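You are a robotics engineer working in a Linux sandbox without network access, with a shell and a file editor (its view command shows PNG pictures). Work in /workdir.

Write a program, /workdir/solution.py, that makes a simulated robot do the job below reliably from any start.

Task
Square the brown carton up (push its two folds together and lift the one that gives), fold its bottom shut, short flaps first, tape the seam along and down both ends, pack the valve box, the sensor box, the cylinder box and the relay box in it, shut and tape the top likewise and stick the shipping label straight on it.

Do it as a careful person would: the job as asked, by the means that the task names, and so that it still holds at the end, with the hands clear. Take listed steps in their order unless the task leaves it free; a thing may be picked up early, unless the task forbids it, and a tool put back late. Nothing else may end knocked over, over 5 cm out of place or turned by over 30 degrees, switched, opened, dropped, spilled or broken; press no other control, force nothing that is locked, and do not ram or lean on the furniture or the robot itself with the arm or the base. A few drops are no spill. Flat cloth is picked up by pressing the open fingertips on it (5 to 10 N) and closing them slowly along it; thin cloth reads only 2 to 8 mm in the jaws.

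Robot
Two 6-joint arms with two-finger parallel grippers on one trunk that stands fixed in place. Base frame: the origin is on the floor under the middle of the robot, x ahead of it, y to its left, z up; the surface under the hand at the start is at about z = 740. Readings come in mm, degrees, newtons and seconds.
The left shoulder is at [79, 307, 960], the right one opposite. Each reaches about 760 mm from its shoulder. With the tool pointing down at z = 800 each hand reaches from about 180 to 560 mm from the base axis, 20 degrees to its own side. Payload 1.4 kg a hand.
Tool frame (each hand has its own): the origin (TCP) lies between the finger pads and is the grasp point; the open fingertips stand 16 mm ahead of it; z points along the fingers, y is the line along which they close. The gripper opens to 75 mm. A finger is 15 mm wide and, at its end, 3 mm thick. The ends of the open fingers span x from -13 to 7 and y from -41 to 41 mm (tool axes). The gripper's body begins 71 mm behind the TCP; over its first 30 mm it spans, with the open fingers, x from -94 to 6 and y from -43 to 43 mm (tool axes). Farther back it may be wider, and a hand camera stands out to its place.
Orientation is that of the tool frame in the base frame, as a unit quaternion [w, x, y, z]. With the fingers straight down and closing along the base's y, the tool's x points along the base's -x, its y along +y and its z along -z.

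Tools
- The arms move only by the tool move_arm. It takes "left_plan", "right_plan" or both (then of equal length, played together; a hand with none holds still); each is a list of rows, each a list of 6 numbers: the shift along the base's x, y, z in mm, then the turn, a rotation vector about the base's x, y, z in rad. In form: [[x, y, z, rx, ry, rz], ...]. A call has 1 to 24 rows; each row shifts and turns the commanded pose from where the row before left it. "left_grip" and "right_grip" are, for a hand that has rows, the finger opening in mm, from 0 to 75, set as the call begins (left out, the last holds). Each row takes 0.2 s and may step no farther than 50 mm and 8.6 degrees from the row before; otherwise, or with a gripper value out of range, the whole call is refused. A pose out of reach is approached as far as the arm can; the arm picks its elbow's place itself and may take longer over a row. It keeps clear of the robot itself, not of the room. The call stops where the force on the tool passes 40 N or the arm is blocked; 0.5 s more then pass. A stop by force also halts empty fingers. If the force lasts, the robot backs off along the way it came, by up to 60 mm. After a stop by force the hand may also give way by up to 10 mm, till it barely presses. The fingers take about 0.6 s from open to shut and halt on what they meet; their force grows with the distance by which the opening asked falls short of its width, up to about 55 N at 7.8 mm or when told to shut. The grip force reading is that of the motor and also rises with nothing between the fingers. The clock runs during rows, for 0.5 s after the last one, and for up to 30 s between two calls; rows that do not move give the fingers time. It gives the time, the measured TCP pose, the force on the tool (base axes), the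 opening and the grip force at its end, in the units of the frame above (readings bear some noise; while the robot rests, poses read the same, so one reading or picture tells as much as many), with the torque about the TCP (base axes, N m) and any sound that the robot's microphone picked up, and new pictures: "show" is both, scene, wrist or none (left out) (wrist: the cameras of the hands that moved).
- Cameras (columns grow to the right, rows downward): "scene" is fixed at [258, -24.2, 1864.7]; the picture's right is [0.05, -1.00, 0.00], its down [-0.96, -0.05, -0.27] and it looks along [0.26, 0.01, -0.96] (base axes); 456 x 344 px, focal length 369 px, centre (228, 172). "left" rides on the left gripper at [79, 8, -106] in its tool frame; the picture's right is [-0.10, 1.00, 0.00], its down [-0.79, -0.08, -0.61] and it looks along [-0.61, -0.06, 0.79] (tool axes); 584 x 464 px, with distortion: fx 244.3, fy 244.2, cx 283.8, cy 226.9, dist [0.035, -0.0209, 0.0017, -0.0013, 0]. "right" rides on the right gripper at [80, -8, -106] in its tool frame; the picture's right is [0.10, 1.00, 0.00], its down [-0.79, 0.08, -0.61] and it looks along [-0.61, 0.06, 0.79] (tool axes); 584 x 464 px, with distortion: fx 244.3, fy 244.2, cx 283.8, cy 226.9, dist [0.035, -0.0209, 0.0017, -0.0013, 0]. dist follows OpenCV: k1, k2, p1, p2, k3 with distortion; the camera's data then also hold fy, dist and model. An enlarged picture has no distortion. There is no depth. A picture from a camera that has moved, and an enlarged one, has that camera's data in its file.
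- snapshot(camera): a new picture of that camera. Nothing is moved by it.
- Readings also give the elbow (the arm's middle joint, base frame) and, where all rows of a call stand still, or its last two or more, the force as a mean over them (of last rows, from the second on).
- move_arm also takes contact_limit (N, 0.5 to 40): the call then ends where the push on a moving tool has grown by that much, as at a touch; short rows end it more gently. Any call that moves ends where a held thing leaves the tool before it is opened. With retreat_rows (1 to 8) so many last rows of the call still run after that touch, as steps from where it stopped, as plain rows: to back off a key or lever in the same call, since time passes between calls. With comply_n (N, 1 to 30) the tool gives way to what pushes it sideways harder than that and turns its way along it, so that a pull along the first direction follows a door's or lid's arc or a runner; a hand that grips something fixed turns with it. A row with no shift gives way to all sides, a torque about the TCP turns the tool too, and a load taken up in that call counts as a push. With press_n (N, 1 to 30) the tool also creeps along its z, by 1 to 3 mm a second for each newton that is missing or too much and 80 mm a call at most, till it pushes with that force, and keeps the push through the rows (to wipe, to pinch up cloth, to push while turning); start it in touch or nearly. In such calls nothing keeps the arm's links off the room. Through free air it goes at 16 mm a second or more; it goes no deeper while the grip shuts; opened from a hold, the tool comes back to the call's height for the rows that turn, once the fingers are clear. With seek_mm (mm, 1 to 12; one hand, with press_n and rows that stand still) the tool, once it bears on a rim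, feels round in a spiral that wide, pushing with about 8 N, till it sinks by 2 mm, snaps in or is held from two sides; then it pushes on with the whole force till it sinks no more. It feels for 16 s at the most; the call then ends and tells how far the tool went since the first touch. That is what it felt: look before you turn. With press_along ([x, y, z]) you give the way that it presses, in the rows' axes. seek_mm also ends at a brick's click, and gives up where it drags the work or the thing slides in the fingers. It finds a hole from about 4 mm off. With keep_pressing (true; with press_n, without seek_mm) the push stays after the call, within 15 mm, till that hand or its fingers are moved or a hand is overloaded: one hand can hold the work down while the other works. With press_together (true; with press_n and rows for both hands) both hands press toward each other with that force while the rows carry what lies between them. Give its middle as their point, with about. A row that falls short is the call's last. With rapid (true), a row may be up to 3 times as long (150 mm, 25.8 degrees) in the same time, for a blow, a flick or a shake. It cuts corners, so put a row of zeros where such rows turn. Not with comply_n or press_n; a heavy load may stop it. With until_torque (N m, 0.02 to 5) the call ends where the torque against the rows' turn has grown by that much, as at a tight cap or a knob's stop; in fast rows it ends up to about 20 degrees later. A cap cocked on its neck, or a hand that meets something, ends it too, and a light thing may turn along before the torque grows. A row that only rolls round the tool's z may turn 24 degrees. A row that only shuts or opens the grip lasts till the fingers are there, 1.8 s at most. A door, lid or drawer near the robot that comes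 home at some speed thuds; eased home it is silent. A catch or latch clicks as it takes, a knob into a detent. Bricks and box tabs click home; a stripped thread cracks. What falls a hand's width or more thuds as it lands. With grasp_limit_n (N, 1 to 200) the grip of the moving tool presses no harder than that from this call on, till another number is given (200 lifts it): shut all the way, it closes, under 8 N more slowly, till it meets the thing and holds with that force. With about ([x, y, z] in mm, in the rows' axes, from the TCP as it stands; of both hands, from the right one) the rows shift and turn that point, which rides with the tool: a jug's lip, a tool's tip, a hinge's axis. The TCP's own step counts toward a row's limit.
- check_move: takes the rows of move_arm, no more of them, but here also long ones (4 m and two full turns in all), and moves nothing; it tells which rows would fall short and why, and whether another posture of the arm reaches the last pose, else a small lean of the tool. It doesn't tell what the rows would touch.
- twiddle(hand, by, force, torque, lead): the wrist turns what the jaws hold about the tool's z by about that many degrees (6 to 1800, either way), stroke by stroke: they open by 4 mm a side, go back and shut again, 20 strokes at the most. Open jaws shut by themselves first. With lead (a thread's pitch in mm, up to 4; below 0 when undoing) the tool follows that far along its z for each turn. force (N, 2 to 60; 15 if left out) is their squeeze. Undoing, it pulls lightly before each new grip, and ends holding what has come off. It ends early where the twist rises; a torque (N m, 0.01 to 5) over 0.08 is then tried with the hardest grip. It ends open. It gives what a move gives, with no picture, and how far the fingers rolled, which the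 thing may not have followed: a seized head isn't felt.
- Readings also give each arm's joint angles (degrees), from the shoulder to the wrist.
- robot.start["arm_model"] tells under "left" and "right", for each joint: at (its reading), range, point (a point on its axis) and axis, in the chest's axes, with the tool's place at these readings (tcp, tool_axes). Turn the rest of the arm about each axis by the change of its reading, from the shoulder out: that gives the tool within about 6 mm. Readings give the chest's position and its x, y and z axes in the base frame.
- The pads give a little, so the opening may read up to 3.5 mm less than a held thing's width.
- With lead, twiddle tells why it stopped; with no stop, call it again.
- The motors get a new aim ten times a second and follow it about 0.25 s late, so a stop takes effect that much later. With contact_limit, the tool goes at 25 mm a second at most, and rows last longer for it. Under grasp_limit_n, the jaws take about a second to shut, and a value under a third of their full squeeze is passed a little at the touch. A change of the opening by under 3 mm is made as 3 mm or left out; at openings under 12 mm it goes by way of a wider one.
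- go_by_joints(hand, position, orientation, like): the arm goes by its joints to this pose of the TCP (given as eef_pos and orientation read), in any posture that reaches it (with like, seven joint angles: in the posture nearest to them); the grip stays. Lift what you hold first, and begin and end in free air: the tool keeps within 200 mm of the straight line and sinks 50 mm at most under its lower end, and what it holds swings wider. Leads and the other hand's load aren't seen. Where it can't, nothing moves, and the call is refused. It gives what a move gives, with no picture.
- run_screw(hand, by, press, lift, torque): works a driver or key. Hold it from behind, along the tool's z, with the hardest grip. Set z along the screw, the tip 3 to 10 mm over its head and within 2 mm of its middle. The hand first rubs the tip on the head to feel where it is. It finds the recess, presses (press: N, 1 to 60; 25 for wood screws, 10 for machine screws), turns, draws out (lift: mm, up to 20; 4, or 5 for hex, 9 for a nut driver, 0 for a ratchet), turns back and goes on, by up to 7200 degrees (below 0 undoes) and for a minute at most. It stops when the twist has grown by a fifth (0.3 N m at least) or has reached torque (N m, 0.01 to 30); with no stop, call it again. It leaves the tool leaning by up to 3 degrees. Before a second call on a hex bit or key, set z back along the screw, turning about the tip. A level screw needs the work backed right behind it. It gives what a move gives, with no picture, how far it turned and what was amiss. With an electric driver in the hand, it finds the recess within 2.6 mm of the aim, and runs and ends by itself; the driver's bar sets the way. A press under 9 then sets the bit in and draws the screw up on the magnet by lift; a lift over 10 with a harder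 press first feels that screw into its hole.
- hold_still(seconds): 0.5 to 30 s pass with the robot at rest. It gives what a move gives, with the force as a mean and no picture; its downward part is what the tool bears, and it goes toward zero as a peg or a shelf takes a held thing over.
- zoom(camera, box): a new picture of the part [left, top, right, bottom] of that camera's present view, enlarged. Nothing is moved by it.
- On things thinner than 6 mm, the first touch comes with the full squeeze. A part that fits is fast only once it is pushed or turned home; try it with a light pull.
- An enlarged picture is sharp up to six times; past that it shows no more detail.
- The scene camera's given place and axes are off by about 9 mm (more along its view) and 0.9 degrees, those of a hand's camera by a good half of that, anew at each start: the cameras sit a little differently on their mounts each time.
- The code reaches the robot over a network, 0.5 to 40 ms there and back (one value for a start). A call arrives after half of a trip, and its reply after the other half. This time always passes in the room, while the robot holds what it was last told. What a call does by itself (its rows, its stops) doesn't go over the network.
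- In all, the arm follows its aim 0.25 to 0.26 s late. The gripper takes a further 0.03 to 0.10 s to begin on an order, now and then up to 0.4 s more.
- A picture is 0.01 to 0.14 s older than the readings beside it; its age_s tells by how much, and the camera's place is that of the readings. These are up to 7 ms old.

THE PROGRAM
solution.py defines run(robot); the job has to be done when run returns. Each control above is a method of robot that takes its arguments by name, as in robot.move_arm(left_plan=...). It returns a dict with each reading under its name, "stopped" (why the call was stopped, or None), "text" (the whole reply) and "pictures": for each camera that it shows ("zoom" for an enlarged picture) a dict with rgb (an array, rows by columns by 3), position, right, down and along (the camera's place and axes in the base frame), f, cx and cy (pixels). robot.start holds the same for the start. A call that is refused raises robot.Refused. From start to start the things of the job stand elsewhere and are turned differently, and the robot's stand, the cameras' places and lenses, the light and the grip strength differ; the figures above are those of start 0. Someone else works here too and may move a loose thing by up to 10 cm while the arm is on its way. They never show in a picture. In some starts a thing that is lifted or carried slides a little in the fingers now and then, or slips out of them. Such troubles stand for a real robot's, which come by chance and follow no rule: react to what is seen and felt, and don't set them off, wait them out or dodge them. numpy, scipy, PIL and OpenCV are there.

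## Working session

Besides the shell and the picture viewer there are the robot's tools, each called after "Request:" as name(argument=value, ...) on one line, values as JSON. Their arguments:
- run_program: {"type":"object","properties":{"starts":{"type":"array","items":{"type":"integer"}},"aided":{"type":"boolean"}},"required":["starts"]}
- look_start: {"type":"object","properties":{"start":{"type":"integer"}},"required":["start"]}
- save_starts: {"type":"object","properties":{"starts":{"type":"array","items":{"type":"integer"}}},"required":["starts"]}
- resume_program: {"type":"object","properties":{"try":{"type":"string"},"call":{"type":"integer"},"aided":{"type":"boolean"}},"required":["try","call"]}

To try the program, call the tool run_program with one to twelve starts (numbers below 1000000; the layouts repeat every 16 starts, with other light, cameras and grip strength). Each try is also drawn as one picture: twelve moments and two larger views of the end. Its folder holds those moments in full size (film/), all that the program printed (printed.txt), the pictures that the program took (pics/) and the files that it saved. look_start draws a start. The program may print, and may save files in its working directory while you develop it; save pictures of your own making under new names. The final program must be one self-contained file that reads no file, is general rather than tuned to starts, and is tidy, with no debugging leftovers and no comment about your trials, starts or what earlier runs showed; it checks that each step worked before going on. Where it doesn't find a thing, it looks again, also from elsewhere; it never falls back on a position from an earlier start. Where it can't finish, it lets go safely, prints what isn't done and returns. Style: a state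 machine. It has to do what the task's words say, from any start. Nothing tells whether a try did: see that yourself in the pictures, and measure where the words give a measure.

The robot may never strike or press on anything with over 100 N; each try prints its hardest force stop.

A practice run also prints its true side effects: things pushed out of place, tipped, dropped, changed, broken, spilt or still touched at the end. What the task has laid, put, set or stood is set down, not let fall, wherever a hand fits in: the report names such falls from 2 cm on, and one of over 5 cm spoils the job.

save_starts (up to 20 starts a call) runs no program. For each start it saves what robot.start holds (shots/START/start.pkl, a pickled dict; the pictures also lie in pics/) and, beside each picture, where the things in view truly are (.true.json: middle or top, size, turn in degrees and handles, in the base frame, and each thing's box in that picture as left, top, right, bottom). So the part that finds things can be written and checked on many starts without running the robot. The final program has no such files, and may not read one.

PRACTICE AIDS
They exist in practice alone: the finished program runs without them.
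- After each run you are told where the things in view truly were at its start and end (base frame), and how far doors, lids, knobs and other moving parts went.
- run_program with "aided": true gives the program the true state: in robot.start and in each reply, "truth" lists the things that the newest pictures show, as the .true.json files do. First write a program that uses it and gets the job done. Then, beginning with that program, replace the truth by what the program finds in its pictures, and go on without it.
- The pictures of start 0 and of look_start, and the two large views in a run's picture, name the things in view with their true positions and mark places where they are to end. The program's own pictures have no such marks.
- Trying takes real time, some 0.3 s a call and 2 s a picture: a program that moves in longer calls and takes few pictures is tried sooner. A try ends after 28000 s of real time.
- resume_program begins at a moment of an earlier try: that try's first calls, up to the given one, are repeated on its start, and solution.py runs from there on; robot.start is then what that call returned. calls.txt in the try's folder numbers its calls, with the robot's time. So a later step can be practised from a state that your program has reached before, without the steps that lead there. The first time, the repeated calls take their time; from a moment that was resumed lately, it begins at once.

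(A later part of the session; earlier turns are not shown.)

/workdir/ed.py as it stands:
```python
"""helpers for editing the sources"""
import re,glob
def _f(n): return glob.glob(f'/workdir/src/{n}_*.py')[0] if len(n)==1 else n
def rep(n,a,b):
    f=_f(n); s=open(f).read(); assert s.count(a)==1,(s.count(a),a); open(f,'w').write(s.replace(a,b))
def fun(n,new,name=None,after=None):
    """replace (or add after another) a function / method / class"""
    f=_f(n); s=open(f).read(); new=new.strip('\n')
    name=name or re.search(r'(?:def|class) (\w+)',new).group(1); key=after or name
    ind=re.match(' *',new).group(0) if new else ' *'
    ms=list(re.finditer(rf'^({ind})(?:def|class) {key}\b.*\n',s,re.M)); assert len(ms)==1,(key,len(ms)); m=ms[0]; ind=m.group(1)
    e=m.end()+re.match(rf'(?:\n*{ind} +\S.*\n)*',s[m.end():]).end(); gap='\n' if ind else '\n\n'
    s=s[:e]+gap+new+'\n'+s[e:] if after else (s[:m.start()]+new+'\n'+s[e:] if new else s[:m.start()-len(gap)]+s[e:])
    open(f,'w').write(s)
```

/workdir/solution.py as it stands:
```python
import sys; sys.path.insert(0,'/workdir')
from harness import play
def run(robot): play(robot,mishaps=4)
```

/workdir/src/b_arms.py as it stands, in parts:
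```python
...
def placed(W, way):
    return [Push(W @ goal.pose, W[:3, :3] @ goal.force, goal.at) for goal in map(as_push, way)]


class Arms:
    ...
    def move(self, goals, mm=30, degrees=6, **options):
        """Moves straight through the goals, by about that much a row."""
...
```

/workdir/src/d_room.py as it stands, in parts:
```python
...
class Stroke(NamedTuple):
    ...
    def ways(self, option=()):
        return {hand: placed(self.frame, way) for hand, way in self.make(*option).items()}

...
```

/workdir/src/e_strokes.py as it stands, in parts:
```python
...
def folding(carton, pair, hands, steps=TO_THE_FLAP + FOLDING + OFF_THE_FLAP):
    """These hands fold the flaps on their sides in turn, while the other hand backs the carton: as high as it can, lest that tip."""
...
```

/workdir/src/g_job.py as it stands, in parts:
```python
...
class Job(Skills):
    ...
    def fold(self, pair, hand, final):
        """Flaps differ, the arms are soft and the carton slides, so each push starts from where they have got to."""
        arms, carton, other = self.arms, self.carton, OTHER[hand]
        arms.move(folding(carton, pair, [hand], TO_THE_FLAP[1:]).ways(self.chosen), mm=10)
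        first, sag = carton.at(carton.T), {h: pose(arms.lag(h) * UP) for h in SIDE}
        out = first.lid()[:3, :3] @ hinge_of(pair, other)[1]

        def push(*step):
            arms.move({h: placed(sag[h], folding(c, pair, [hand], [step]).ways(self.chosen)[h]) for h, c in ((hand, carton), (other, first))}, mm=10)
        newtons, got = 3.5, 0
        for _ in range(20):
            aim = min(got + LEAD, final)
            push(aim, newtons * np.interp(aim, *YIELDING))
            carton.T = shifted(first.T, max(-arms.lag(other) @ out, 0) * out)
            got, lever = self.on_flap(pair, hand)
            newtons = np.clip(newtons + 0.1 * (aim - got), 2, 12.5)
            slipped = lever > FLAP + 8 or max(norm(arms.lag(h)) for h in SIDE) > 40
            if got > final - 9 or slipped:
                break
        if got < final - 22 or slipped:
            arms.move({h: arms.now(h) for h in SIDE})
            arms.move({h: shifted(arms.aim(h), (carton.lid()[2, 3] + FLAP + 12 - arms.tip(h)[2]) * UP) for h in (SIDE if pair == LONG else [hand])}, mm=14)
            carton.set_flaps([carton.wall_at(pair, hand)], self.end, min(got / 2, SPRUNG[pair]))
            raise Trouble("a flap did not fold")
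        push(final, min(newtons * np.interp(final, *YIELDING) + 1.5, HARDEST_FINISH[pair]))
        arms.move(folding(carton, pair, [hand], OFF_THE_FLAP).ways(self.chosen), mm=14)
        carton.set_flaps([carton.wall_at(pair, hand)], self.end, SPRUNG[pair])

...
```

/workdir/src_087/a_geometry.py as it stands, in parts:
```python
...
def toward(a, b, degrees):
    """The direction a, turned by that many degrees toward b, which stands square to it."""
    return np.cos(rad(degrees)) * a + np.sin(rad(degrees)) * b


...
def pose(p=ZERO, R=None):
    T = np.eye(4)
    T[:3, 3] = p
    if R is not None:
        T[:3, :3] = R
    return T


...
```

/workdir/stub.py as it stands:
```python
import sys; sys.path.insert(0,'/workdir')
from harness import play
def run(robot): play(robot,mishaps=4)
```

```bash
cd /workdir && cat > e1.py <<'EOF'
from ed import *
rep('g','''{h: pose(arms.lag(h) * UP) for h in SIDE}''','''{h: arms.lag(h) * UP for h in SIDE}''')
rep('g','''        def push(*step):
            arms.move({h: placed(sag[h], folding(c, pair, [hand], [step]).ways(self.chosen)[h]) for h, c in ((hand, carton), (other, first))}, mm=10)
        newtons, got = 3.5, 0
''','''        def push(degrees, newtons, off_hinge=0.0):
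            hands = (hand, carton, sag[hand] + off_hinge * toward(UP, out, degrees)), (other, first, sag[other])
            arms.move({h: placed(pose(trim), folding(c, pair, [hand], [(degrees, newtons)]).ways(self.chosen)[h]) for h, c, trim in hands}, mm=10)
        newtons, got, lever = 3.5, 0, FLAP
''')
rep('g','''            push(aim, newtons * np.interp(aim, *YIELDING))
''','''            push(aim, newtons * np.interp(aim, *YIELDING), np.interp(lever, (40, 53), (20, 0)))
''')
EOF
./py e1.py; cp stub.py solution.py; ./py dry.py 0 | cut -c1-200
```

```text
survey cpu 0.7 sim 2.4 []
slide cpu 4.6 sim 57.0 ['right', 0, 0, 90]
slide cpu 0.1 sim 0.0 ['right', 0, 0, 90]
square cpu 0.2 sim 37.4 [38, 12, 4, 8]
square cpu 0.0 sim 0.0 [38, 12, 4, 8]
stand cpu 0.3 sim 19.3 [15, 45, 15]
stand cpu 0.0 sim 0.0 [15, 45, 15]
fold_short_flaps cpu 0.2 sim 26.3 [55, 180, 31, 0.5]
crease cpu 0.1 sim 12.3 [8, 32]
crease cpu 0.1 sim 10.9 [8, 32]
fold_long_flaps cpu 1.1 sim 30.4 [52, 171, 40, 110]
fetch_gun cpu 0.4 sim 13.1 ['right', -8, 0]
fetch_gun cpu 0.1 sim 8.6 ['right', 0, 0]
tape cpu 0.9 sim 54.2 [40, 62, 140, 25]
check_tape cpu 1.5 sim 18.6 [40, 62, 140, 25]
turn_over cpu 0.3 sim 8.9 [0, 28, 45, 60, 15]
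turn_over cpu 0.2 sim 8.1 [0, 35, 45, 68, 30]
turn_over cpu 0.0 sim 0.0 [0, 35, 45, 68, 30]
pack cpu 0.7 sim 19.6 ['left', 0, 0]
pack cpu 1.9 sim 24.2 [0]
pack cpu 0.6 sim 14.7 ['left', 0, 0]
pack cpu 1.3 sim 25.2 [0]
pack cpu 0.5 sim 24.6 [0]
pack cpu 0.4 sim 13.7 ['left', 0, 0]
pack cpu 1.7 sim 23.6 [0]
pack cpu 0.0 sim 0.0 [0]
fold_short_flaps cpu 1.2 sim 28.8 [55, 180, 37, 0.5]
crease cpu 0.1 sim 12.9 [0, 32]
crease cpu 0.0 sim 9.9 []
crease cpu 0.0 sim 11.7 [0, 32]
fold_long_flaps cpu 0.6 sim 28.7 [52, 160, 40, 110]
fetch_gun cpu 0.1 sim 7.7 ['right', 0, 0]
tape cpu 1.3 sim 54.4 [40, 62, 130, 25]
check_tape cpu 0.8 sim 18.7 [40, 62, 130, 25]
return_gun cpu 0.3 sim 14.7 ['right', 0, 0]
return_gun cpu 0.0 sim 2.1 ['right', 0, 0]
peel_label cpu 0.1 sim 8.4 [15, -45, 1]
stick_label cpu 0.2 sim 19.0 [25, -60, 135]
check_label cpu 0.0 sim 2.8 [25, -60, 135]
0 f(450,-70,92) o(450,-70,92) s(430,-130,118) t(450,-150,128) p(440,-230,112) pack 3 gun 1/1 sim 673 calls 356 pics 136 cpu 23 check_label
```

Request:
run_program(starts=[20,23,24,16,22,25,26,28,29,30], aided=true)

```text
start 20: the program ran to its end; ended at 856 s after 558 calls; force stops 0; side effects: none; picture: runs/091_start20/film.png
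truly, at the start (base frame, mm): brown carton middle [497.0, -312.0, 742.0], turned -100.0 degrees; valve box middle [637.0, 125.0, 758.0], turned -9.0 degrees; brown carton inside top [453.0, -304.0, 818.0], turned -100.0 degrees; sensor box middle [434.0, -104.0, 754.0], turned 175.0 degrees; cylinder box middle [419.0, 43.0, 756.0], turned 44.0 degrees; relay box middle [402.0, 166.0, 757.0], turned -60.0 degrees; shipping label middle [535.0, -37.0, 815.0], turned -102.0 degrees; brown carton front bottom flap middle [409.0, -297.0, 742.0], turned to 0.0 degrees (shut 90.0, open 0.0); brown carton left bottom flap middle [419.0, -263.0, 748.0], turned to 0.0 degrees (shut 90.0, open 0.0); brown carton back bottom flap middle [383.0, -444.0, 751.0], turned to 0.0 degrees (shut 90.0, open 0.0); brown carton left wall middle [503.0, -278.0, 748.0], turned to 2.0 degrees (shut 90.0, open 0.0); brown carton back wall middle [470.0, -460.0, 751.0], turned to 178.0 degrees (shut 90.0, open 0.0); brown carton left top flap middle [586.0, -293.0, 748.0], turned to 0.0 degrees (shut 90.0, open 0.0); brown carton front top flap middle [584.0, -328.0, 742.0], turned to 0.0 degrees (shut 90.0, open 0.0); brown carton back top flap middle [557.0, -476.0, 751.0], turned to 0.0 degrees (shut 90.0, open 0.0); label feeder middle [565.0, -43.0, 777.0], turned -102.0 degrees
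truly, at the end (base frame, mm): brown carton middle [485.0, -132.0, 792.0], turned -56.0 degrees; valve box middle [378.0, -203.0, 764.0], turned 124.0 degrees; shipping label middle [391.0, -201.0, 845.0], turned -146.0 degrees
truly, parts that move: brown carton front bottom flap turns from 90 (shut) to 0 (open) degrees: 0 at the start, -0.5 to 90.6 on the way, 90 at the end; brown carton left bottom flap turns from 90 (shut) to 0 (open) degrees: 0 at the start, 0 to 172 on the way, 89.7 at the end; brown carton back bottom flap turns from 90 (shut) to 0 (open) degrees: 0 at the start, -10.7 to 90.7 on the way, 90 at the end; brown carton left wall turns from 90 (shut) to 0 (open) degrees: 2 at the start, 2 to 135 on the way, 87.4 at the end; brown carton back wall turns from 90 (shut) to 0 (open) degrees: 178 at the start, 45 to 178 on the way, 92.6 at the end; brown carton left top flap turns from 90 (shut) to 0 (open) degrees: 0 at the start, 0 to 172 on the way, 98.7 at the end; brown carton front top flap turns from 90 (shut) to 0 (open) degrees: 0 at the start, -1.2 to 90.5 on the way, 90.5 at the end; brown carton back top flap turns from 90 (shut) to 0 (open) degrees: 0 at the start, -0.5 to 90.6 on the way, 90.4 at the end
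all done

start 23: the program ran to its end; ended at 881 s after 585 calls; force stops 0; side effects: none; picture: runs/091_start23/film.png
truly, at the start (base frame, mm): brown carton middle [547.0, -290.0, 742.0], turned -105.0 degrees; valve box middle [527.0, 158.0, 758.0], turned -95.0 degrees; brown carton inside top [504.0, -278.0, 818.0], turned -105.0 degrees; sensor box middle [637.0, -102.0, 754.0], turned 167.0 degrees; cylinder box middle [498.0, 29.0, 756.0], turned 55.0 degrees; relay box middle [664.0, 148.0, 757.0], turned 91.0 degrees; shipping label middle [740.0, -58.0, 815.0], turned -75.0 degrees; brown carton back bottom flap middle [421.0, -411.0, 751.0], turned to 0.0 degrees (shut 90.0, open 0.0); brown carton front bottom flap middle [461.0, -266.0, 742.0], turned to 0.0 degrees (shut 90.0, open 0.0); brown carton left bottom flap middle [474.0, -234.0, 748.0], turned to 0.0 degrees (shut 90.0, open 0.0); brown carton back wall middle [507.0, -434.0, 751.0], turned to 178.0 degrees (shut 90.0, open 0.0); brown carton left wall middle [556.0, -256.0, 748.0], turned to 2.0 degrees (shut 90.0, open 0.0); brown carton back top flap middle [592.0, -458.0, 751.0], turned to 0.0 degrees (shut 90.0, open 0.0); brown carton front top flap middle [632.0, -314.0, 742.0], turned to 0.0 degrees (shut 90.0, open 0.0); brown carton left top flap middle [638.0, -279.0, 748.0], turned to 0.0 degrees (shut 90.0, open 0.0)
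truly, at the end (base frame, mm): brown carton middle [535.0, -88.0, 792.0], turned -51.0 degrees; shipping label middle [446.0, -163.0, 845.0], turned -138.0 degrees
truly, parts that move: brown carton back bottom flap turns from 90 (shut) to 0 (open) degrees: 0 at the start, -9.4 to 90.6 on the way, 90 at the end; brown carton front bottom flap turns from 90 (shut) to 0 (open) degrees: 0 at the start, -2.3 to 90.6 on the way, 90 at the end; brown carton left bottom flap turns from 90 (shut) to 0 (open) degrees: 0 at the start, 0 to 172 on the way, 89.7 at the end; brown carton back wall turns from 90 (shut) to 0 (open) degrees: 178 at the start, 45 to 178 on the way, 92.6 at the end; brown carton left wall turns from 90 (shut) to 0 (open) degrees: 2 at the start, 2 to 135 on the way, 87.4 at the end; brown carton back top flap turns from 90 (shut) to 0 (open) degrees: 0 at the start, -0.6 to 90.6 on the way, 90.4 at the end; brown carton front top flap turns from 90 (shut) to 0 (open) degrees: 0 at the start, 0 to 90.6 on the way, 90.5 at the end; brown carton left top flap turns from 90 (shut) to 0 (open) degrees: 0 at the start, 0 to 172 on the way, 100.2 at the end
all done

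start 24: the program ran to its end; ended at 917 s after 610 calls; force stops 0; side effects: none; picture: runs/091_start24/film.png
truly, at the start (base frame, mm): brown carton middle [520.0, -205.0, 742.0], turned -90.0 degrees; valve box middle [675.0, 183.0, 758.0], turned -8.0 degrees; brown carton inside top [475.0, -205.0, 818.0], turned -90.0 degrees; sensor box middle [573.0, -12.0, 754.0], turned -66.0 degrees; cylinder box middle [459.0, 126.0, 756.0], turned 84.0 degrees; relay box middle [384.0, -9.0, 757.0], turned -151.0 degrees; shipping label middle [665.0, 10.0, 815.0], turned -90.0 degrees; brown carton left bottom flap middle [435.0, -170.0, 748.0], turned to 0.0 degrees (shut 90.0, open 0.0); brown carton front bottom flap middle [431.0, -205.0, 742.0], turned to 0.0 degrees (shut 90.0, open 0.0); brown carton left wall middle [520.0, -170.0, 748.0], turned to 2.0 degrees (shut 90.0, open 0.0); brown carton back bottom flap middle [431.0, -355.0, 751.0], turned to 0.0 degrees (shut 90.0, open 0.0); brown carton back wall middle [520.0, -355.0, 751.0], turned to 178.0 degrees (shut 90.0, open 0.0); brown carton left top flap middle [605.0, -170.0, 748.0], turned to 0.0 degrees (shut 90.0, open 0.0); brown carton front top flap middle [609.0, -205.0, 742.0], turned to 0.0 degrees (shut 90.0, open 0.0)
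truly, at the end (base frame, mm): brown carton middle [523.0, -90.0, 792.0], turned -47.0 degrees; shipping label middle [438.0, -170.0, 845.0], turned -138.0 degrees
truly, parts that move: brown carton left bottom flap turns from 90 (shut) to 0 (open) degrees: 0 at the start, 0 to 172 on the way, 89.7 at the end; brown carton front bottom flap turns from 90 (shut) to 0 (open) degrees: 0 at the start, -1.5 to 90.7 on the way, 90 at the end; brown carton left wall turns from 90 (shut) to 0 (open) degrees: 2 at the start, 2 to 135 on the way, 89.6 at the end; brown carton back bottom flap turns from 90 (shut) to 0 (open) degrees: 0 at the start, -10.1 to 90.8 on the way, 90 at the end; brown carton back wall turns from 90 (shut) to 0 (open) degrees: 178 at the start, 45 to 178 on the way, 90.4 at the end; brown carton left top flap turns from 90 (shut) to 0 (open) degrees: 0 at the start, 0 to 172 on the way, 99.4 at the end; brown carton front top flap turns from 90 (shut) to 0 (open) degrees: 0 at the start, -0.7 to 90.9 on the way, 90.9 at the end; brown carton back top flap turns from 90 (shut) to 0 (open) degrees: 0 at the start, -0.9 to 91 on the way, 90.8 at the end
fold_long_flaps: a flap did not fold
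all done

start 16: the program ran to its end; ended at 871 s after 592 calls; force stops 0; side effects: none; picture: runs/091_start16/film.png
truly, at the start (base frame, mm): brown carton middle [520.0, -255.0, 742.0], turned -90.0 degrees; valve box middle [570.0, -93.0, 758.0], turned -175.0 degrees; brown carton inside top [475.0, -255.0, 818.0], turned -90.0 degrees; sensor box middle [627.0, 161.0, 754.0], turned 123.0 degrees; cylinder box middle [505.0, 33.0, 756.0], turned 67.0 degrees; relay box middle [389.0, 53.0, 757.0], turned -84.0 degrees; shipping label middle [665.0, -40.0, 815.0], turned -90.0 degrees; brown carton left bottom flap middle [435.0, -220.0, 748.0], turned to 0.0 degrees (shut 90.0, open 0.0); brown carton front bottom flap middle [431.0, -255.0, 742.0], turned to 0.0 degrees (shut 90.0, open 0.0); brown carton back bottom flap middle [431.0, -405.0, 751.0], turned to 0.0 degrees (shut 90.0, open 0.0); brown carton left wall middle [520.0, -220.0, 748.0], turned to 2.0 degrees (shut 90.0, open 0.0); brown carton back wall middle [520.0, -405.0, 751.0], turned to 178.0 degrees (shut 90.0, open 0.0); brown carton left top flap middle [605.0, -220.0, 748.0], turned to 0.0 degrees (shut 90.0, open 0.0); brown carton front top flap middle [609.0, -255.0, 742.0], turned to 0.0 degrees (shut 90.0, open 0.0); brown carton back top flap middle [609.0, -405.0, 751.0], turned to 0.0 degrees (shut 90.0, open 0.0)
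truly, at the end (base frame, mm): brown carton middle [499.0, -111.0, 792.0], turned -52.0 degrees; valve box middle [396.0, -188.0, 765.0], turned 129.0 degrees; brown carton inside top [438.0, -158.0, 748.0], turned -52.0 degrees; sensor box middle [481.0, -131.0, 759.0], turned -48.0 degrees; cylinder box middle [418.0, -141.0, 763.0], turned 128.0 degrees; relay box middle [473.0, -129.0, 790.0], turned 129.0 degrees; shipping label middle [665.0, -40.0, 815.0], turned -90.0 degrees
truly, parts that move: brown carton left bottom flap turns from 90 (shut) to 0 (open) degrees: 0 at the start, 0 to 172 on the way, 89.7 at the end; brown carton front bottom flap turns from 90 (shut) to 0 (open) degrees: 0 at the start, -0.5 to 90.5 on the way, 90 at the end; brown carton back bottom flap turns from 90 (shut) to 0 (open) degrees: 0 at the start, -10.4 to 90.8 on the way, 90 at the end; brown carton left wall turns from 90 (shut) to 0 (open) degrees: 2 at the start, 2 to 135 on the way, 89.5 at the end; brown carton back wall turns from 90 (shut) to 0 (open) degrees: 178 at the start, 45 to 178 on the way, 90.5 at the end; brown carton left top flap turns from 90 (shut) to 0 (open) degrees: 0 at the start, 0 to 172 on the way, 84 at the end; brown carton front top flap turns from 90 (shut) to 0 (open) degrees: 0 at the start, 0 to 17.1 on the way, 8.3 at the end; brown carton back top flap turns from 90 (shut) to 0 (open) degrees: 0 at the start, -0.7 to 14.6 on the way, 1.4 at the end
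tape: the arm was stopped (out of reach)
tape: no clear route for the arm
pack: the sensor box is not where it was
fold_long_flaps: the arm was stopped (stopped in row 1 (left hand): the arm was blocked (hand on something outside); the commanded pose is now the measured one)

start 22: the program ran to its end; ended at 867 s after 570 calls; force stops 0; side effects: none; picture: runs/091_start22/film.png
truly, at the start (base frame, mm): brown carton middle [420.0, -305.0, 742.0], turned -90.0 degrees; valve box middle [594.0, 38.0, 758.0], turned -134.0 degrees; brown carton inside top [375.0, -305.0, 818.0], turned -90.0 degrees; sensor box middle [478.0, -114.0, 754.0], turned 33.0 degrees; cylinder box middle [332.0, 37.0, 756.0], turned -138.0 degrees; relay box middle [344.0, -75.0, 757.0], turned -103.0 degrees; shipping label middle [565.0, -90.0, 815.0], turned -90.0 degrees; brown carton left bottom flap middle [335.0, -270.0, 748.0], turned to 0.0 degrees (shut 90.0, open 0.0); brown carton front bottom flap middle [331.0, -305.0, 742.0], turned to 0.0 degrees (shut 90.0, open 0.0); brown carton left wall middle [420.0, -270.0, 748.0], turned to 2.0 degrees (shut 90.0, open 0.0); brown carton back bottom flap middle [331.0, -455.0, 751.0], turned to 0.0 degrees (shut 90.0, open 0.0); brown carton left top flap middle [505.0, -270.0, 748.0], turned to 0.0 degrees (shut 90.0, open 0.0); brown carton back wall middle [420.0, -455.0, 751.0], turned to 178.0 degrees (shut 90.0, open 0.0); brown carton front top flap middle [509.0, -305.0, 742.0], turned to 0.0 degrees (shut 90.0, open 0.0); brown carton back top flap middle [509.0, -455.0, 751.0], turned to 0.0 degrees (shut 90.0, open 0.0); red scrap tray middle [470.0, 650.0, 752.0], turned -90.0 degrees
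truly, at the end (base frame, mm): brown carton middle [492.0, -129.0, 792.0], turned -56.0 degrees; shipping label middle [397.0, -197.0, 845.0], turned -147.0 degrees; red scrap tray middle [470.0, 650.0, 752.0], turned -90.0 degrees; red tape gun middle [469.0, -697.0, 769.0], turned 10.0 degrees
truly, parts that move: brown carton left bottom flap turns from 90 (shut) to 0 (open) degrees: 0 at the start, 0 to 172 on the way, 89.7 at the end; brown carton front bottom flap turns from 90 (shut) to 0 (open) degrees: 0 at the start, -3.5 to 90.5 on the way, 90 at the end; brown carton left wall turns from 90 (shut) to 0 (open) degrees: 2 at the start, 2 to 135 on the way, 87.4 at the end; brown carton back bottom flap turns from 90 (shut) to 0 (open) degrees: 0 at the start, -11.7 to 90.6 on the way, 90 at the end; brown carton left top flap turns from 90 (shut) to 0 (open) degrees: 0 at the start, 0 to 172 on the way, 93.6 at the end; brown carton back wall turns from 90 (shut) to 0 (open) degrees: 178 at the start, 45 to 178 on the way, 92.6 at the end; brown carton front top flap turns from 90 (shut) to 0 (open) degrees: 0 at the start, -1.6 to 90.4 on the way, 90.4 at the end; brown carton back top flap turns from 90 (shut) to 0 (open) degrees: 0 at the start, -0.4 to 90.5 on the way, 90.4 at the end
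slide: the cylinder box is not where it was
all done

start 25: the program ran to its end; ended at 809 s after 536 calls; force stops 0; side effects: none; picture: runs/091_start25/film.png
truly, at the start (base frame, mm): brown carton middle [477.0, -153.0, 742.0], turned -82.0 degrees; valve box middle [434.0, 100.0, 758.0], turned -24.0 degrees; brown carton inside top [433.0, -159.0, 818.0], turned -82.0 degrees; sensor box middle [338.0, -15.0, 754.0], turned 172.0 degrees; cylinder box middle [312.0, 83.0, 756.0], turned 41.0 degrees; relay box middle [551.0, 118.0, 757.0], turned -96.0 degrees; shipping label middle [624.0, 10.0, 815.0], turned -102.0 degrees; brown carton front bottom flap middle [389.0, -165.0, 742.0], turned to 0.0 degrees (shut 90.0, open 0.0); brown carton left bottom flap middle [388.0, -130.0, 748.0], turned to 0.0 degrees (shut 90.0, open 0.0); brown carton back bottom flap middle [410.0, -314.0, 751.0], turned to 0.0 degrees (shut 90.0, open 0.0); brown carton left wall middle [472.0, -118.0, 748.0], turned to 2.0 degrees (shut 90.0, open 0.0); brown carton back wall middle [498.0, -302.0, 751.0], turned to 178.0 degrees (shut 90.0, open 0.0); brown carton left top flap middle [556.0, -107.0, 748.0], turned to 0.0 degrees (shut 90.0, open 0.0); brown carton front top flap middle [565.0, -141.0, 742.0], turned to 0.0 degrees (shut 90.0, open 0.0); brown carton back top flap middle [586.0, -289.0, 751.0], turned to 0.0 degrees (shut 90.0, open 0.0); label feeder middle [655.0, 3.0, 777.0], turned -102.0 degrees
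truly, at the end (base frame, mm): brown carton middle [503.0, -110.0, 792.0], turned -53.0 degrees; shipping label middle [411.0, -184.0, 845.0], turned -142.0 degrees; red tape gun middle [468.0, -599.0, 769.0], turned 23.0 degrees
truly, parts that move: brown carton front bottom flap turns from 90 (shut) to 0 (open) degrees: 0 at the start, -1.9 to 90.5 on the way, 90 at the end; brown carton left bottom flap turns from 90 (shut) to 0 (open) degrees: 0 at the start, 0 to 172 on the way, 89.7 at the end; brown carton back bottom flap turns from 90 (shut) to 0 (open) degrees: 0 at the start, -10.7 to 90.6 on the way, 90 at the end; brown carton left wall turns from 90 (shut) to 0 (open) degrees: 2 at the start, 2 to 134.2 on the way, 87.4 at the end; brown carton back wall turns from 90 (shut) to 0 (open) degrees: 178 at the start, 45.8 to 178 on the way, 92.6 at the end; brown carton left top flap turns from 90 (shut) to 0 (open) degrees: 0 at the start, 0 to 172 on the way, 98.7 at the end; brown carton front top flap turns from 90 (shut) to 0 (open) degrees: 0 at the start, -2.1 to 90.5 on the way, 90.5 at the end; brown carton back top flap turns from 90 (shut) to 0 (open) degrees: 0 at the start, -0.5 to 90.6 on the way, 90.4 at the end
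all done

start 26: the program ran to its end; ended at 1023 s after 663 calls; force stops 0; side effects: none; picture: runs/091_start26/film.png
truly, at the start (base frame, mm): brown carton middle [560.0, -212.0, 742.0], turned -106.0 degrees; valve box middle [432.0, 139.0, 758.0], turned -137.0 degrees; brown carton inside top [517.0, -200.0, 818.0], turned -106.0 degrees; sensor box middle [579.0, 6.0, 754.0], turned 105.0 degrees; cylinder box middle [382.0, -46.0, 756.0], turned -121.0 degrees; relay box middle [477.0, 41.0, 757.0], turned 133.0 degrees; shipping label middle [712.0, -17.0, 815.0], turned -110.0 degrees; brown carton front bottom flap middle [474.0, -187.0, 742.0], turned to 0.0 degrees (shut 90.0, open 0.0); brown carton left bottom flap middle [488.0, -155.0, 748.0], turned to 0.0 degrees (shut 90.0, open 0.0); brown carton back bottom flap middle [432.0, -331.0, 751.0], turned to 0.0 degrees (shut 90.0, open 0.0); brown carton left wall middle [569.0, -179.0, 748.0], turned to 2.0 degrees (shut 90.0, open 0.0); brown carton back wall middle [518.0, -356.0, 751.0], turned to 178.0 degrees (shut 90.0, open 0.0); brown carton left top flap middle [651.0, -202.0, 748.0], turned to 0.0 degrees (shut 90.0, open 0.0); brown carton front top flap middle [645.0, -237.0, 742.0], turned to 0.0 degrees (shut 90.0, open 0.0)
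truly, at the end (base frame, mm): brown carton middle [508.0, -111.0, 792.0], turned -55.0 degrees; shipping label middle [412.0, -180.0, 845.0], turned -143.0 degrees
truly, parts that move: brown carton front bottom flap turns from 90 (shut) to 0 (open) degrees: 0 at the start, -1.1 to 90.5 on the way, 90 at the end; brown carton left bottom flap turns from 90 (shut) to 0 (open) degrees: 0 at the start, 0 to 172 on the way, 89.7 at the end; brown carton back bottom flap turns from 90 (shut) to 0 (open) degrees: 0 at the start, -8.9 to 90.6 on the way, 90 at the end; brown carton left wall turns from 90 (shut) to 0 (open) degrees: 2 at the start, 2 to 135 on the way, 87.5 at the end; brown carton back wall turns from 90 (shut) to 0 (open) degrees: 178 at the start, 45 to 178 on the way, 92.5 at the end; brown carton left top flap turns from 90 (shut) to 0 (open) degrees: 0 at the start, 0 to 172 on the way, 98.8 at the end; brown carton front top flap turns from 90 (shut) to 0 (open) degrees: 0 at the start, -1.7 to 90.5 on the way, 90.5 at the end; brown carton back top flap turns from 90 (shut) to 0 (open) degrees: 0 at the start, -1.1 to 90.6 on the way, 90.4 at the end
tape: the tape gun has slid in the fingers
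tape: the tape gun has slid in the fingers
all done

start 28: the program ran to its end; ended at 858 s after 559 calls; force stops 0; side effects: cylinder box was let fall 2 cm into its place; picture: runs/091_start28/film.png
truly, at the start (base frame, mm): valve box middle [367.0, -83.0, 758.0], turned 2.0 degrees; brown carton inside top [493.0, -249.0, 818.0], turned -103.0 degrees; sensor box middle [655.0, 177.0, 754.0], turned -132.0 degrees; cylinder box middle [367.0, 45.0, 756.0], turned 129.0 degrees; relay box middle [461.0, 177.0, 757.0], turned 39.0 degrees; shipping label middle [497.0, -13.0, 815.0], turned -59.0 degrees; brown carton left bottom flap middle [462.0, -206.0, 748.0], turned to 0.0 degrees (shut 90.0, open 0.0); brown carton front bottom flap middle [450.0, -239.0, 742.0], turned to 0.0 degrees (shut 90.0, open 0.0); brown carton back bottom flap middle [415.0, -385.0, 751.0], turned to 0.0 degrees (shut 90.0, open 0.0); brown carton left wall middle [545.0, -225.0, 748.0], turned to 2.0 degrees (shut 90.0, open 0.0); brown carton back wall middle [502.0, -405.0, 751.0], turned to 178.0 degrees (shut 90.0, open 0.0); label feeder middle [524.0, 3.0, 777.0], turned -59.0 degrees; brown carton left top flap middle [627.0, -245.0, 748.0], turned to 0.0 degrees (shut 90.0, open 0.0); brown carton front top flap middle [623.0, -280.0, 742.0], turned to 0.0 degrees (shut 90.0, open 0.0); brown carton back top flap middle [588.0, -426.0, 751.0], turned to 0.0 degrees (shut 90.0, open 0.0); red scrap tray middle [520.0, 700.0, 752.0], turned -90.0 degrees
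truly, at the end (base frame, mm): brown carton middle [490.0, -141.0, 792.0], turned -54.0 degrees; shipping label middle [394.0, -208.0, 845.0], turned -143.0 degrees
truly, parts that move: brown carton left bottom flap turns from 90 (shut) to 0 (open) degrees: 0 at the start, 0 to 172 on the way, 89.7 at the end; brown carton front bottom flap turns from 90 (shut) to 0 (open) degrees: 0 at the start, -1.6 to 90.5 on the way, 90 at the end; brown carton back bottom flap turns from 90 (shut) to 0 (open) degrees: 0 at the start, -10.7 to 90.6 on the way, 90 at the end; brown carton left wall turns from 90 (shut) to 0 (open) degrees: 2 at the start, 2 to 132.5 on the way, 87.4 at the end; brown carton back wall turns from 90 (shut) to 0 (open) degrees: 178 at the start, 47.5 to 178 on the way, 92.6 at the end; brown carton left top flap turns from 90 (shut) to 0 (open) degrees: 0 at the start, 0 to 172 on the way, 93.1 at the end; brown carton front top flap turns from 90 (shut) to 0 (open) degrees: 0 at the start, -0.3 to 90.4 on the way, 90.3 at the end; brown carton back top flap turns from 90 (shut) to 0 (open) degrees: 0 at the start, 0 to 90.5 on the way, 90.3 at the end
pack: no clear way to take the valve box
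all done

start 29: the program ran to its end; ended at 567 s after 403 calls; force stops 0; side effects: pk cylinder is still touched; picture: runs/091_start29/film.png
truly, at the start (base frame, mm): brown carton middle [471.0, -189.0, 742.0], turned -73.0 degrees; valve box middle [549.0, 4.0, 758.0], turned -11.0 degrees; brown carton inside top [428.0, -202.0, 818.0], turned -73.0 degrees; sensor box middle [665.0, 247.0, 754.0], turned -51.0 degrees; cylinder box middle [437.0, 79.0, 756.0], turned 7.0 degrees; relay box middle [439.0, 222.0, 757.0], turned -39.0 degrees; shipping label middle [682.0, 13.0, 815.0], turned -89.0 degrees; brown carton left bottom flap middle [379.0, -180.0, 748.0], turned to 0.0 degrees (shut 90.0, open 0.0); brown carton front bottom flap middle [386.0, -215.0, 742.0], turned to 0.0 degrees (shut 90.0, open 0.0); brown carton left wall middle [461.0, -156.0, 748.0], turned to 2.0 degrees (shut 90.0, open 0.0); brown carton back bottom flap middle [429.0, -359.0, 751.0], turned to 0.0 degrees (shut 90.0, open 0.0); brown carton back wall middle [514.0, -333.0, 751.0], turned to 178.0 degrees (shut 90.0, open 0.0); brown carton left top flap middle [542.0, -131.0, 748.0], turned to 0.0 degrees (shut 90.0, open 0.0); brown carton front top flap middle [556.0, -163.0, 742.0], turned to 0.0 degrees (shut 90.0, open 0.0); brown carton right wall middle [525.0, -366.0, 744.0], turned to 2.0 degrees (shut 90.0, open 0.0); brown carton back top flap middle [599.0, -307.0, 751.0], turned to 0.0 degrees (shut 90.0, open 0.0)
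truly, at the end (base frame, mm): brown carton middle [502.0, -201.0, 792.0], turned -69.0 degrees; valve box middle [381.0, -247.0, 765.0], turned 111.0 degrees; sensor box middle [471.0, -215.0, 761.0], turned -68.0 degrees; cylinder box middle [430.0, -241.0, 1023.0], turned 112.0 degrees; relay box middle [439.0, 222.0, 757.0], turned -39.0 degrees; shipping label middle [682.0, 13.0, 815.0], turned -89.0 degrees; brown carton back top flap middle [361.0, -262.0, 881.0], turned to 0.4 degrees (shut 90.0, open 0.0); brown carton front top flap middle [501.0, -201.0, 881.0], turned to 1.1 degrees (shut 90.0, open 0.0); brown carton right top flap middle [471.0, -336.0, 877.0], turned to -0.3 degrees (shut 90.0, open 0.0); brown carton left top flap middle [391.0, -128.0, 877.0], turned to 1.2 degrees (shut 90.0, open 0.0); brown carton back wall middle [361.0, -262.0, 792.0], turned to 92.6 degrees (shut 90.0, open 0.0); brown carton right wall middle [471.0, -336.0, 792.0], turned to 87.4 degrees (shut 90.0, open 0.0); brown carton left wall middle [391.0, -127.0, 792.0], turned to 87.4 degrees (shut 90.0, open 0.0); brown carton back bottom flap middle [396.0, -248.0, 742.0], turned to 90.3 degrees (shut 90.0, open 0.0); brown carton front bottom flap middle [466.0, -214.0, 742.0], turned to 90.3 degrees (shut 90.0, open 0.0); brown carton right bottom flap middle [456.0, -301.0, 746.0], turned to 90.0 degrees (shut 90.0, open 0.0)
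truly, parts that move: brown carton left bottom flap turns from 90 (shut) to 0 (open) degrees: 0 at the start, 0 to 172 on the way, 90 at the end; brown carton front bottom flap turns from 90 (shut) to 0 (open) degrees: 0 at the start, -1.5 to 90.7 on the way, 90.3 at the end; brown carton left wall turns from 90 (shut) to 0 (open) degrees: 2 at the start, 2 to 135 on the way, 87.4 at the end; brown carton back bottom flap turns from 90 (shut) to 0 (open) degrees: 0 at the start, -10.6 to 90.8 on the way, 90.3 at the end; brown carton back wall turns from 90 (shut) to 0 (open) degrees: 178 at the start, 45 to 178 on the way, 92.6 at the end; brown carton left top flap turns from 90 (shut) to 0 (open) degrees: 0 at the start, 0 to 3.1 on the way, 1.2 at the end; brown carton front top flap turns from 90 (shut) to 0 (open) degrees: 0 at the start, -0.5 to 1.8 on the way, 1.1 at the end; brown carton right wall turns from 90 (shut) to 0 (open) degrees: 2 at the start, 2 to 135 on the way, 87.4 at the end
pack: the cylinder box does not go down
pack: no clear way to set the cylinder box down
pack: no clear way to set the cylinder box down
pack: no clear way to set the cylinder box down
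pack: no clear way to set the cylinder box down
pack: no clear way to set the cylinder box down
pack: no clear way to set the cylinder box down
not done: boxes packed, top shut, top taped, tape gun put back, label stuck on

start 30: the program ran to its end; ended at 791 s after 522 calls; force stops 0; side effects: none; picture: runs/091_start30/film.png
truly, at the start (base frame, mm): brown carton middle [470.0, -205.0, 742.0], turned -90.0 degrees; valve box middle [669.0, 112.0, 758.0], turned 172.0 degrees; brown carton inside top [425.0, -205.0, 818.0], turned -90.0 degrees; sensor box middle [483.0, 261.0, 754.0], turned 2.0 degrees; cylinder box middle [391.0, 44.0, 756.0], turned -81.0 degrees; relay box middle [518.0, 183.0, 757.0], turned -68.0 degrees; shipping label middle [615.0, 10.0, 815.0], turned -90.0 degrees; brown carton left bottom flap middle [385.0, -170.0, 748.0], turned to 0.0 degrees (shut 90.0, open 0.0); brown carton front bottom flap middle [381.0, -205.0, 742.0], turned to 0.0 degrees (shut 90.0, open 0.0); brown carton left wall middle [470.0, -170.0, 748.0], turned to 2.0 degrees (shut 90.0, open 0.0); brown carton back bottom flap middle [381.0, -355.0, 751.0], turned to 0.0 degrees (shut 90.0, open 0.0); brown carton left top flap middle [555.0, -170.0, 748.0], turned to 0.0 degrees (shut 90.0, open 0.0); brown carton back wall middle [470.0, -355.0, 751.0], turned to 178.0 degrees (shut 90.0, open 0.0); brown carton front top flap middle [559.0, -205.0, 742.0], turned to 0.0 degrees (shut 90.0, open 0.0); brown carton back top flap middle [559.0, -355.0, 751.0], turned to 0.0 degrees (shut 90.0, open 0.0); label feeder middle [646.0, 10.0, 777.0], turned -90.0 degrees
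truly, at the end (base frame, mm): brown carton middle [514.0, -104.0, 792.0], turned -55.0 degrees; shipping label middle [418.0, -173.0, 845.0], turned -147.0 degrees
truly, parts that move: brown carton left bottom flap turns from 90 (shut) to 0 (open) degrees: 0 at the start, 0 to 172 on the way, 89.7 at the end; brown carton front bottom flap turns from 90 (shut) to 0 (open) degrees: 0 at the start, -1.6 to 90.6 on the way, 90 at the end; brown carton left wall turns from 90 (shut) to 0 (open) degrees: 2 at the start, 2 to 135 on the way, 87.4 at the end; brown carton back bottom flap turns from 90 (shut) to 0 (open) degrees: 0 at the start, -10.1 to 90.8 on the way, 90 at the end; brown carton left top flap turns from 90 (shut) to 0 (open) degrees: 0 at the start, 0 to 172 on the way, 92.7 at the end; brown carton back wall turns from 90 (shut) to 0 (open) degrees: 178 at the start, 45 to 178 on the way, 92.6 at the end; brown carton front top flap turns from 90 (shut) to 0 (open) degrees: 0 at the start, -1.4 to 90.4 on the way, 90.3 at the end; brown carton back top flap turns from 90 (shut) to 0 (open) degrees: 0 at the start, -0.4 to 90.6 on the way, 90.4 at the end
all done
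```

```bash
cd /workdir && ls && cat ctx lg && wc -l src/*.py && ls tries 2>/dev/null | tail -12
```

```text
__pycache__
build.py
ctx
data.py
dry.out
dry.py
e1.py
ed.py
facts.py
far.py
final.py
harness.py
lay.py
laymap.py
layouts.pkl
lg
log.txt
mont.py
o2.txt
old
ortho.py
pics
pv.py
py
rect.py
recview.py
regress.py
replay.py
runs
shape.py
shots
show.sh
solution.py
src
src_079
src_084
src_087
src_bak_059
start0
stub.py
surveytest.py
t.py
t1.py
t2.py
t3.py
tapes.py
topview.py
truth.py
v
viz.py
why.py
#!/bin/bash
# ctx run [before after nth]: the log round a mishap
n=$(./lg $1 | grep -n '^!!\|Traceback' | sed -n "${4:-1}p" | cut -d: -f1); ./lg $1 | sed -n "$((n-${2:-10}>0?n-${2:-10}:1)),$((n+${3:-2}))p" | cut -c1-${W:-190}
#!/bin/bash
# lg run [from-call to-call]: compact log
awk -v a=${2:-0} -v b=${3:-99999} '{ if (match($0,/\[[0-9]+\] /)) n=substr($0,RSTART+1,RLENGTH-3)+0; if (n>=a && n<=b) print }' /workdir/runs/$1/log.txt | sed 's/  */ /g; s/\[ /[/g; s/\. / /g; s/\.\]/]/g; s/ \]/]/g; s/-0\([] ]\)/0\1/g'
   127 src/a_geometry.py
   229 src/b_arms.py
   318 src/c_things.py
   232 src/d_room.py
   374 src/e_strokes.py
   453 src/f_eyes.py
   693 src/g_job.py
  2426 total
```

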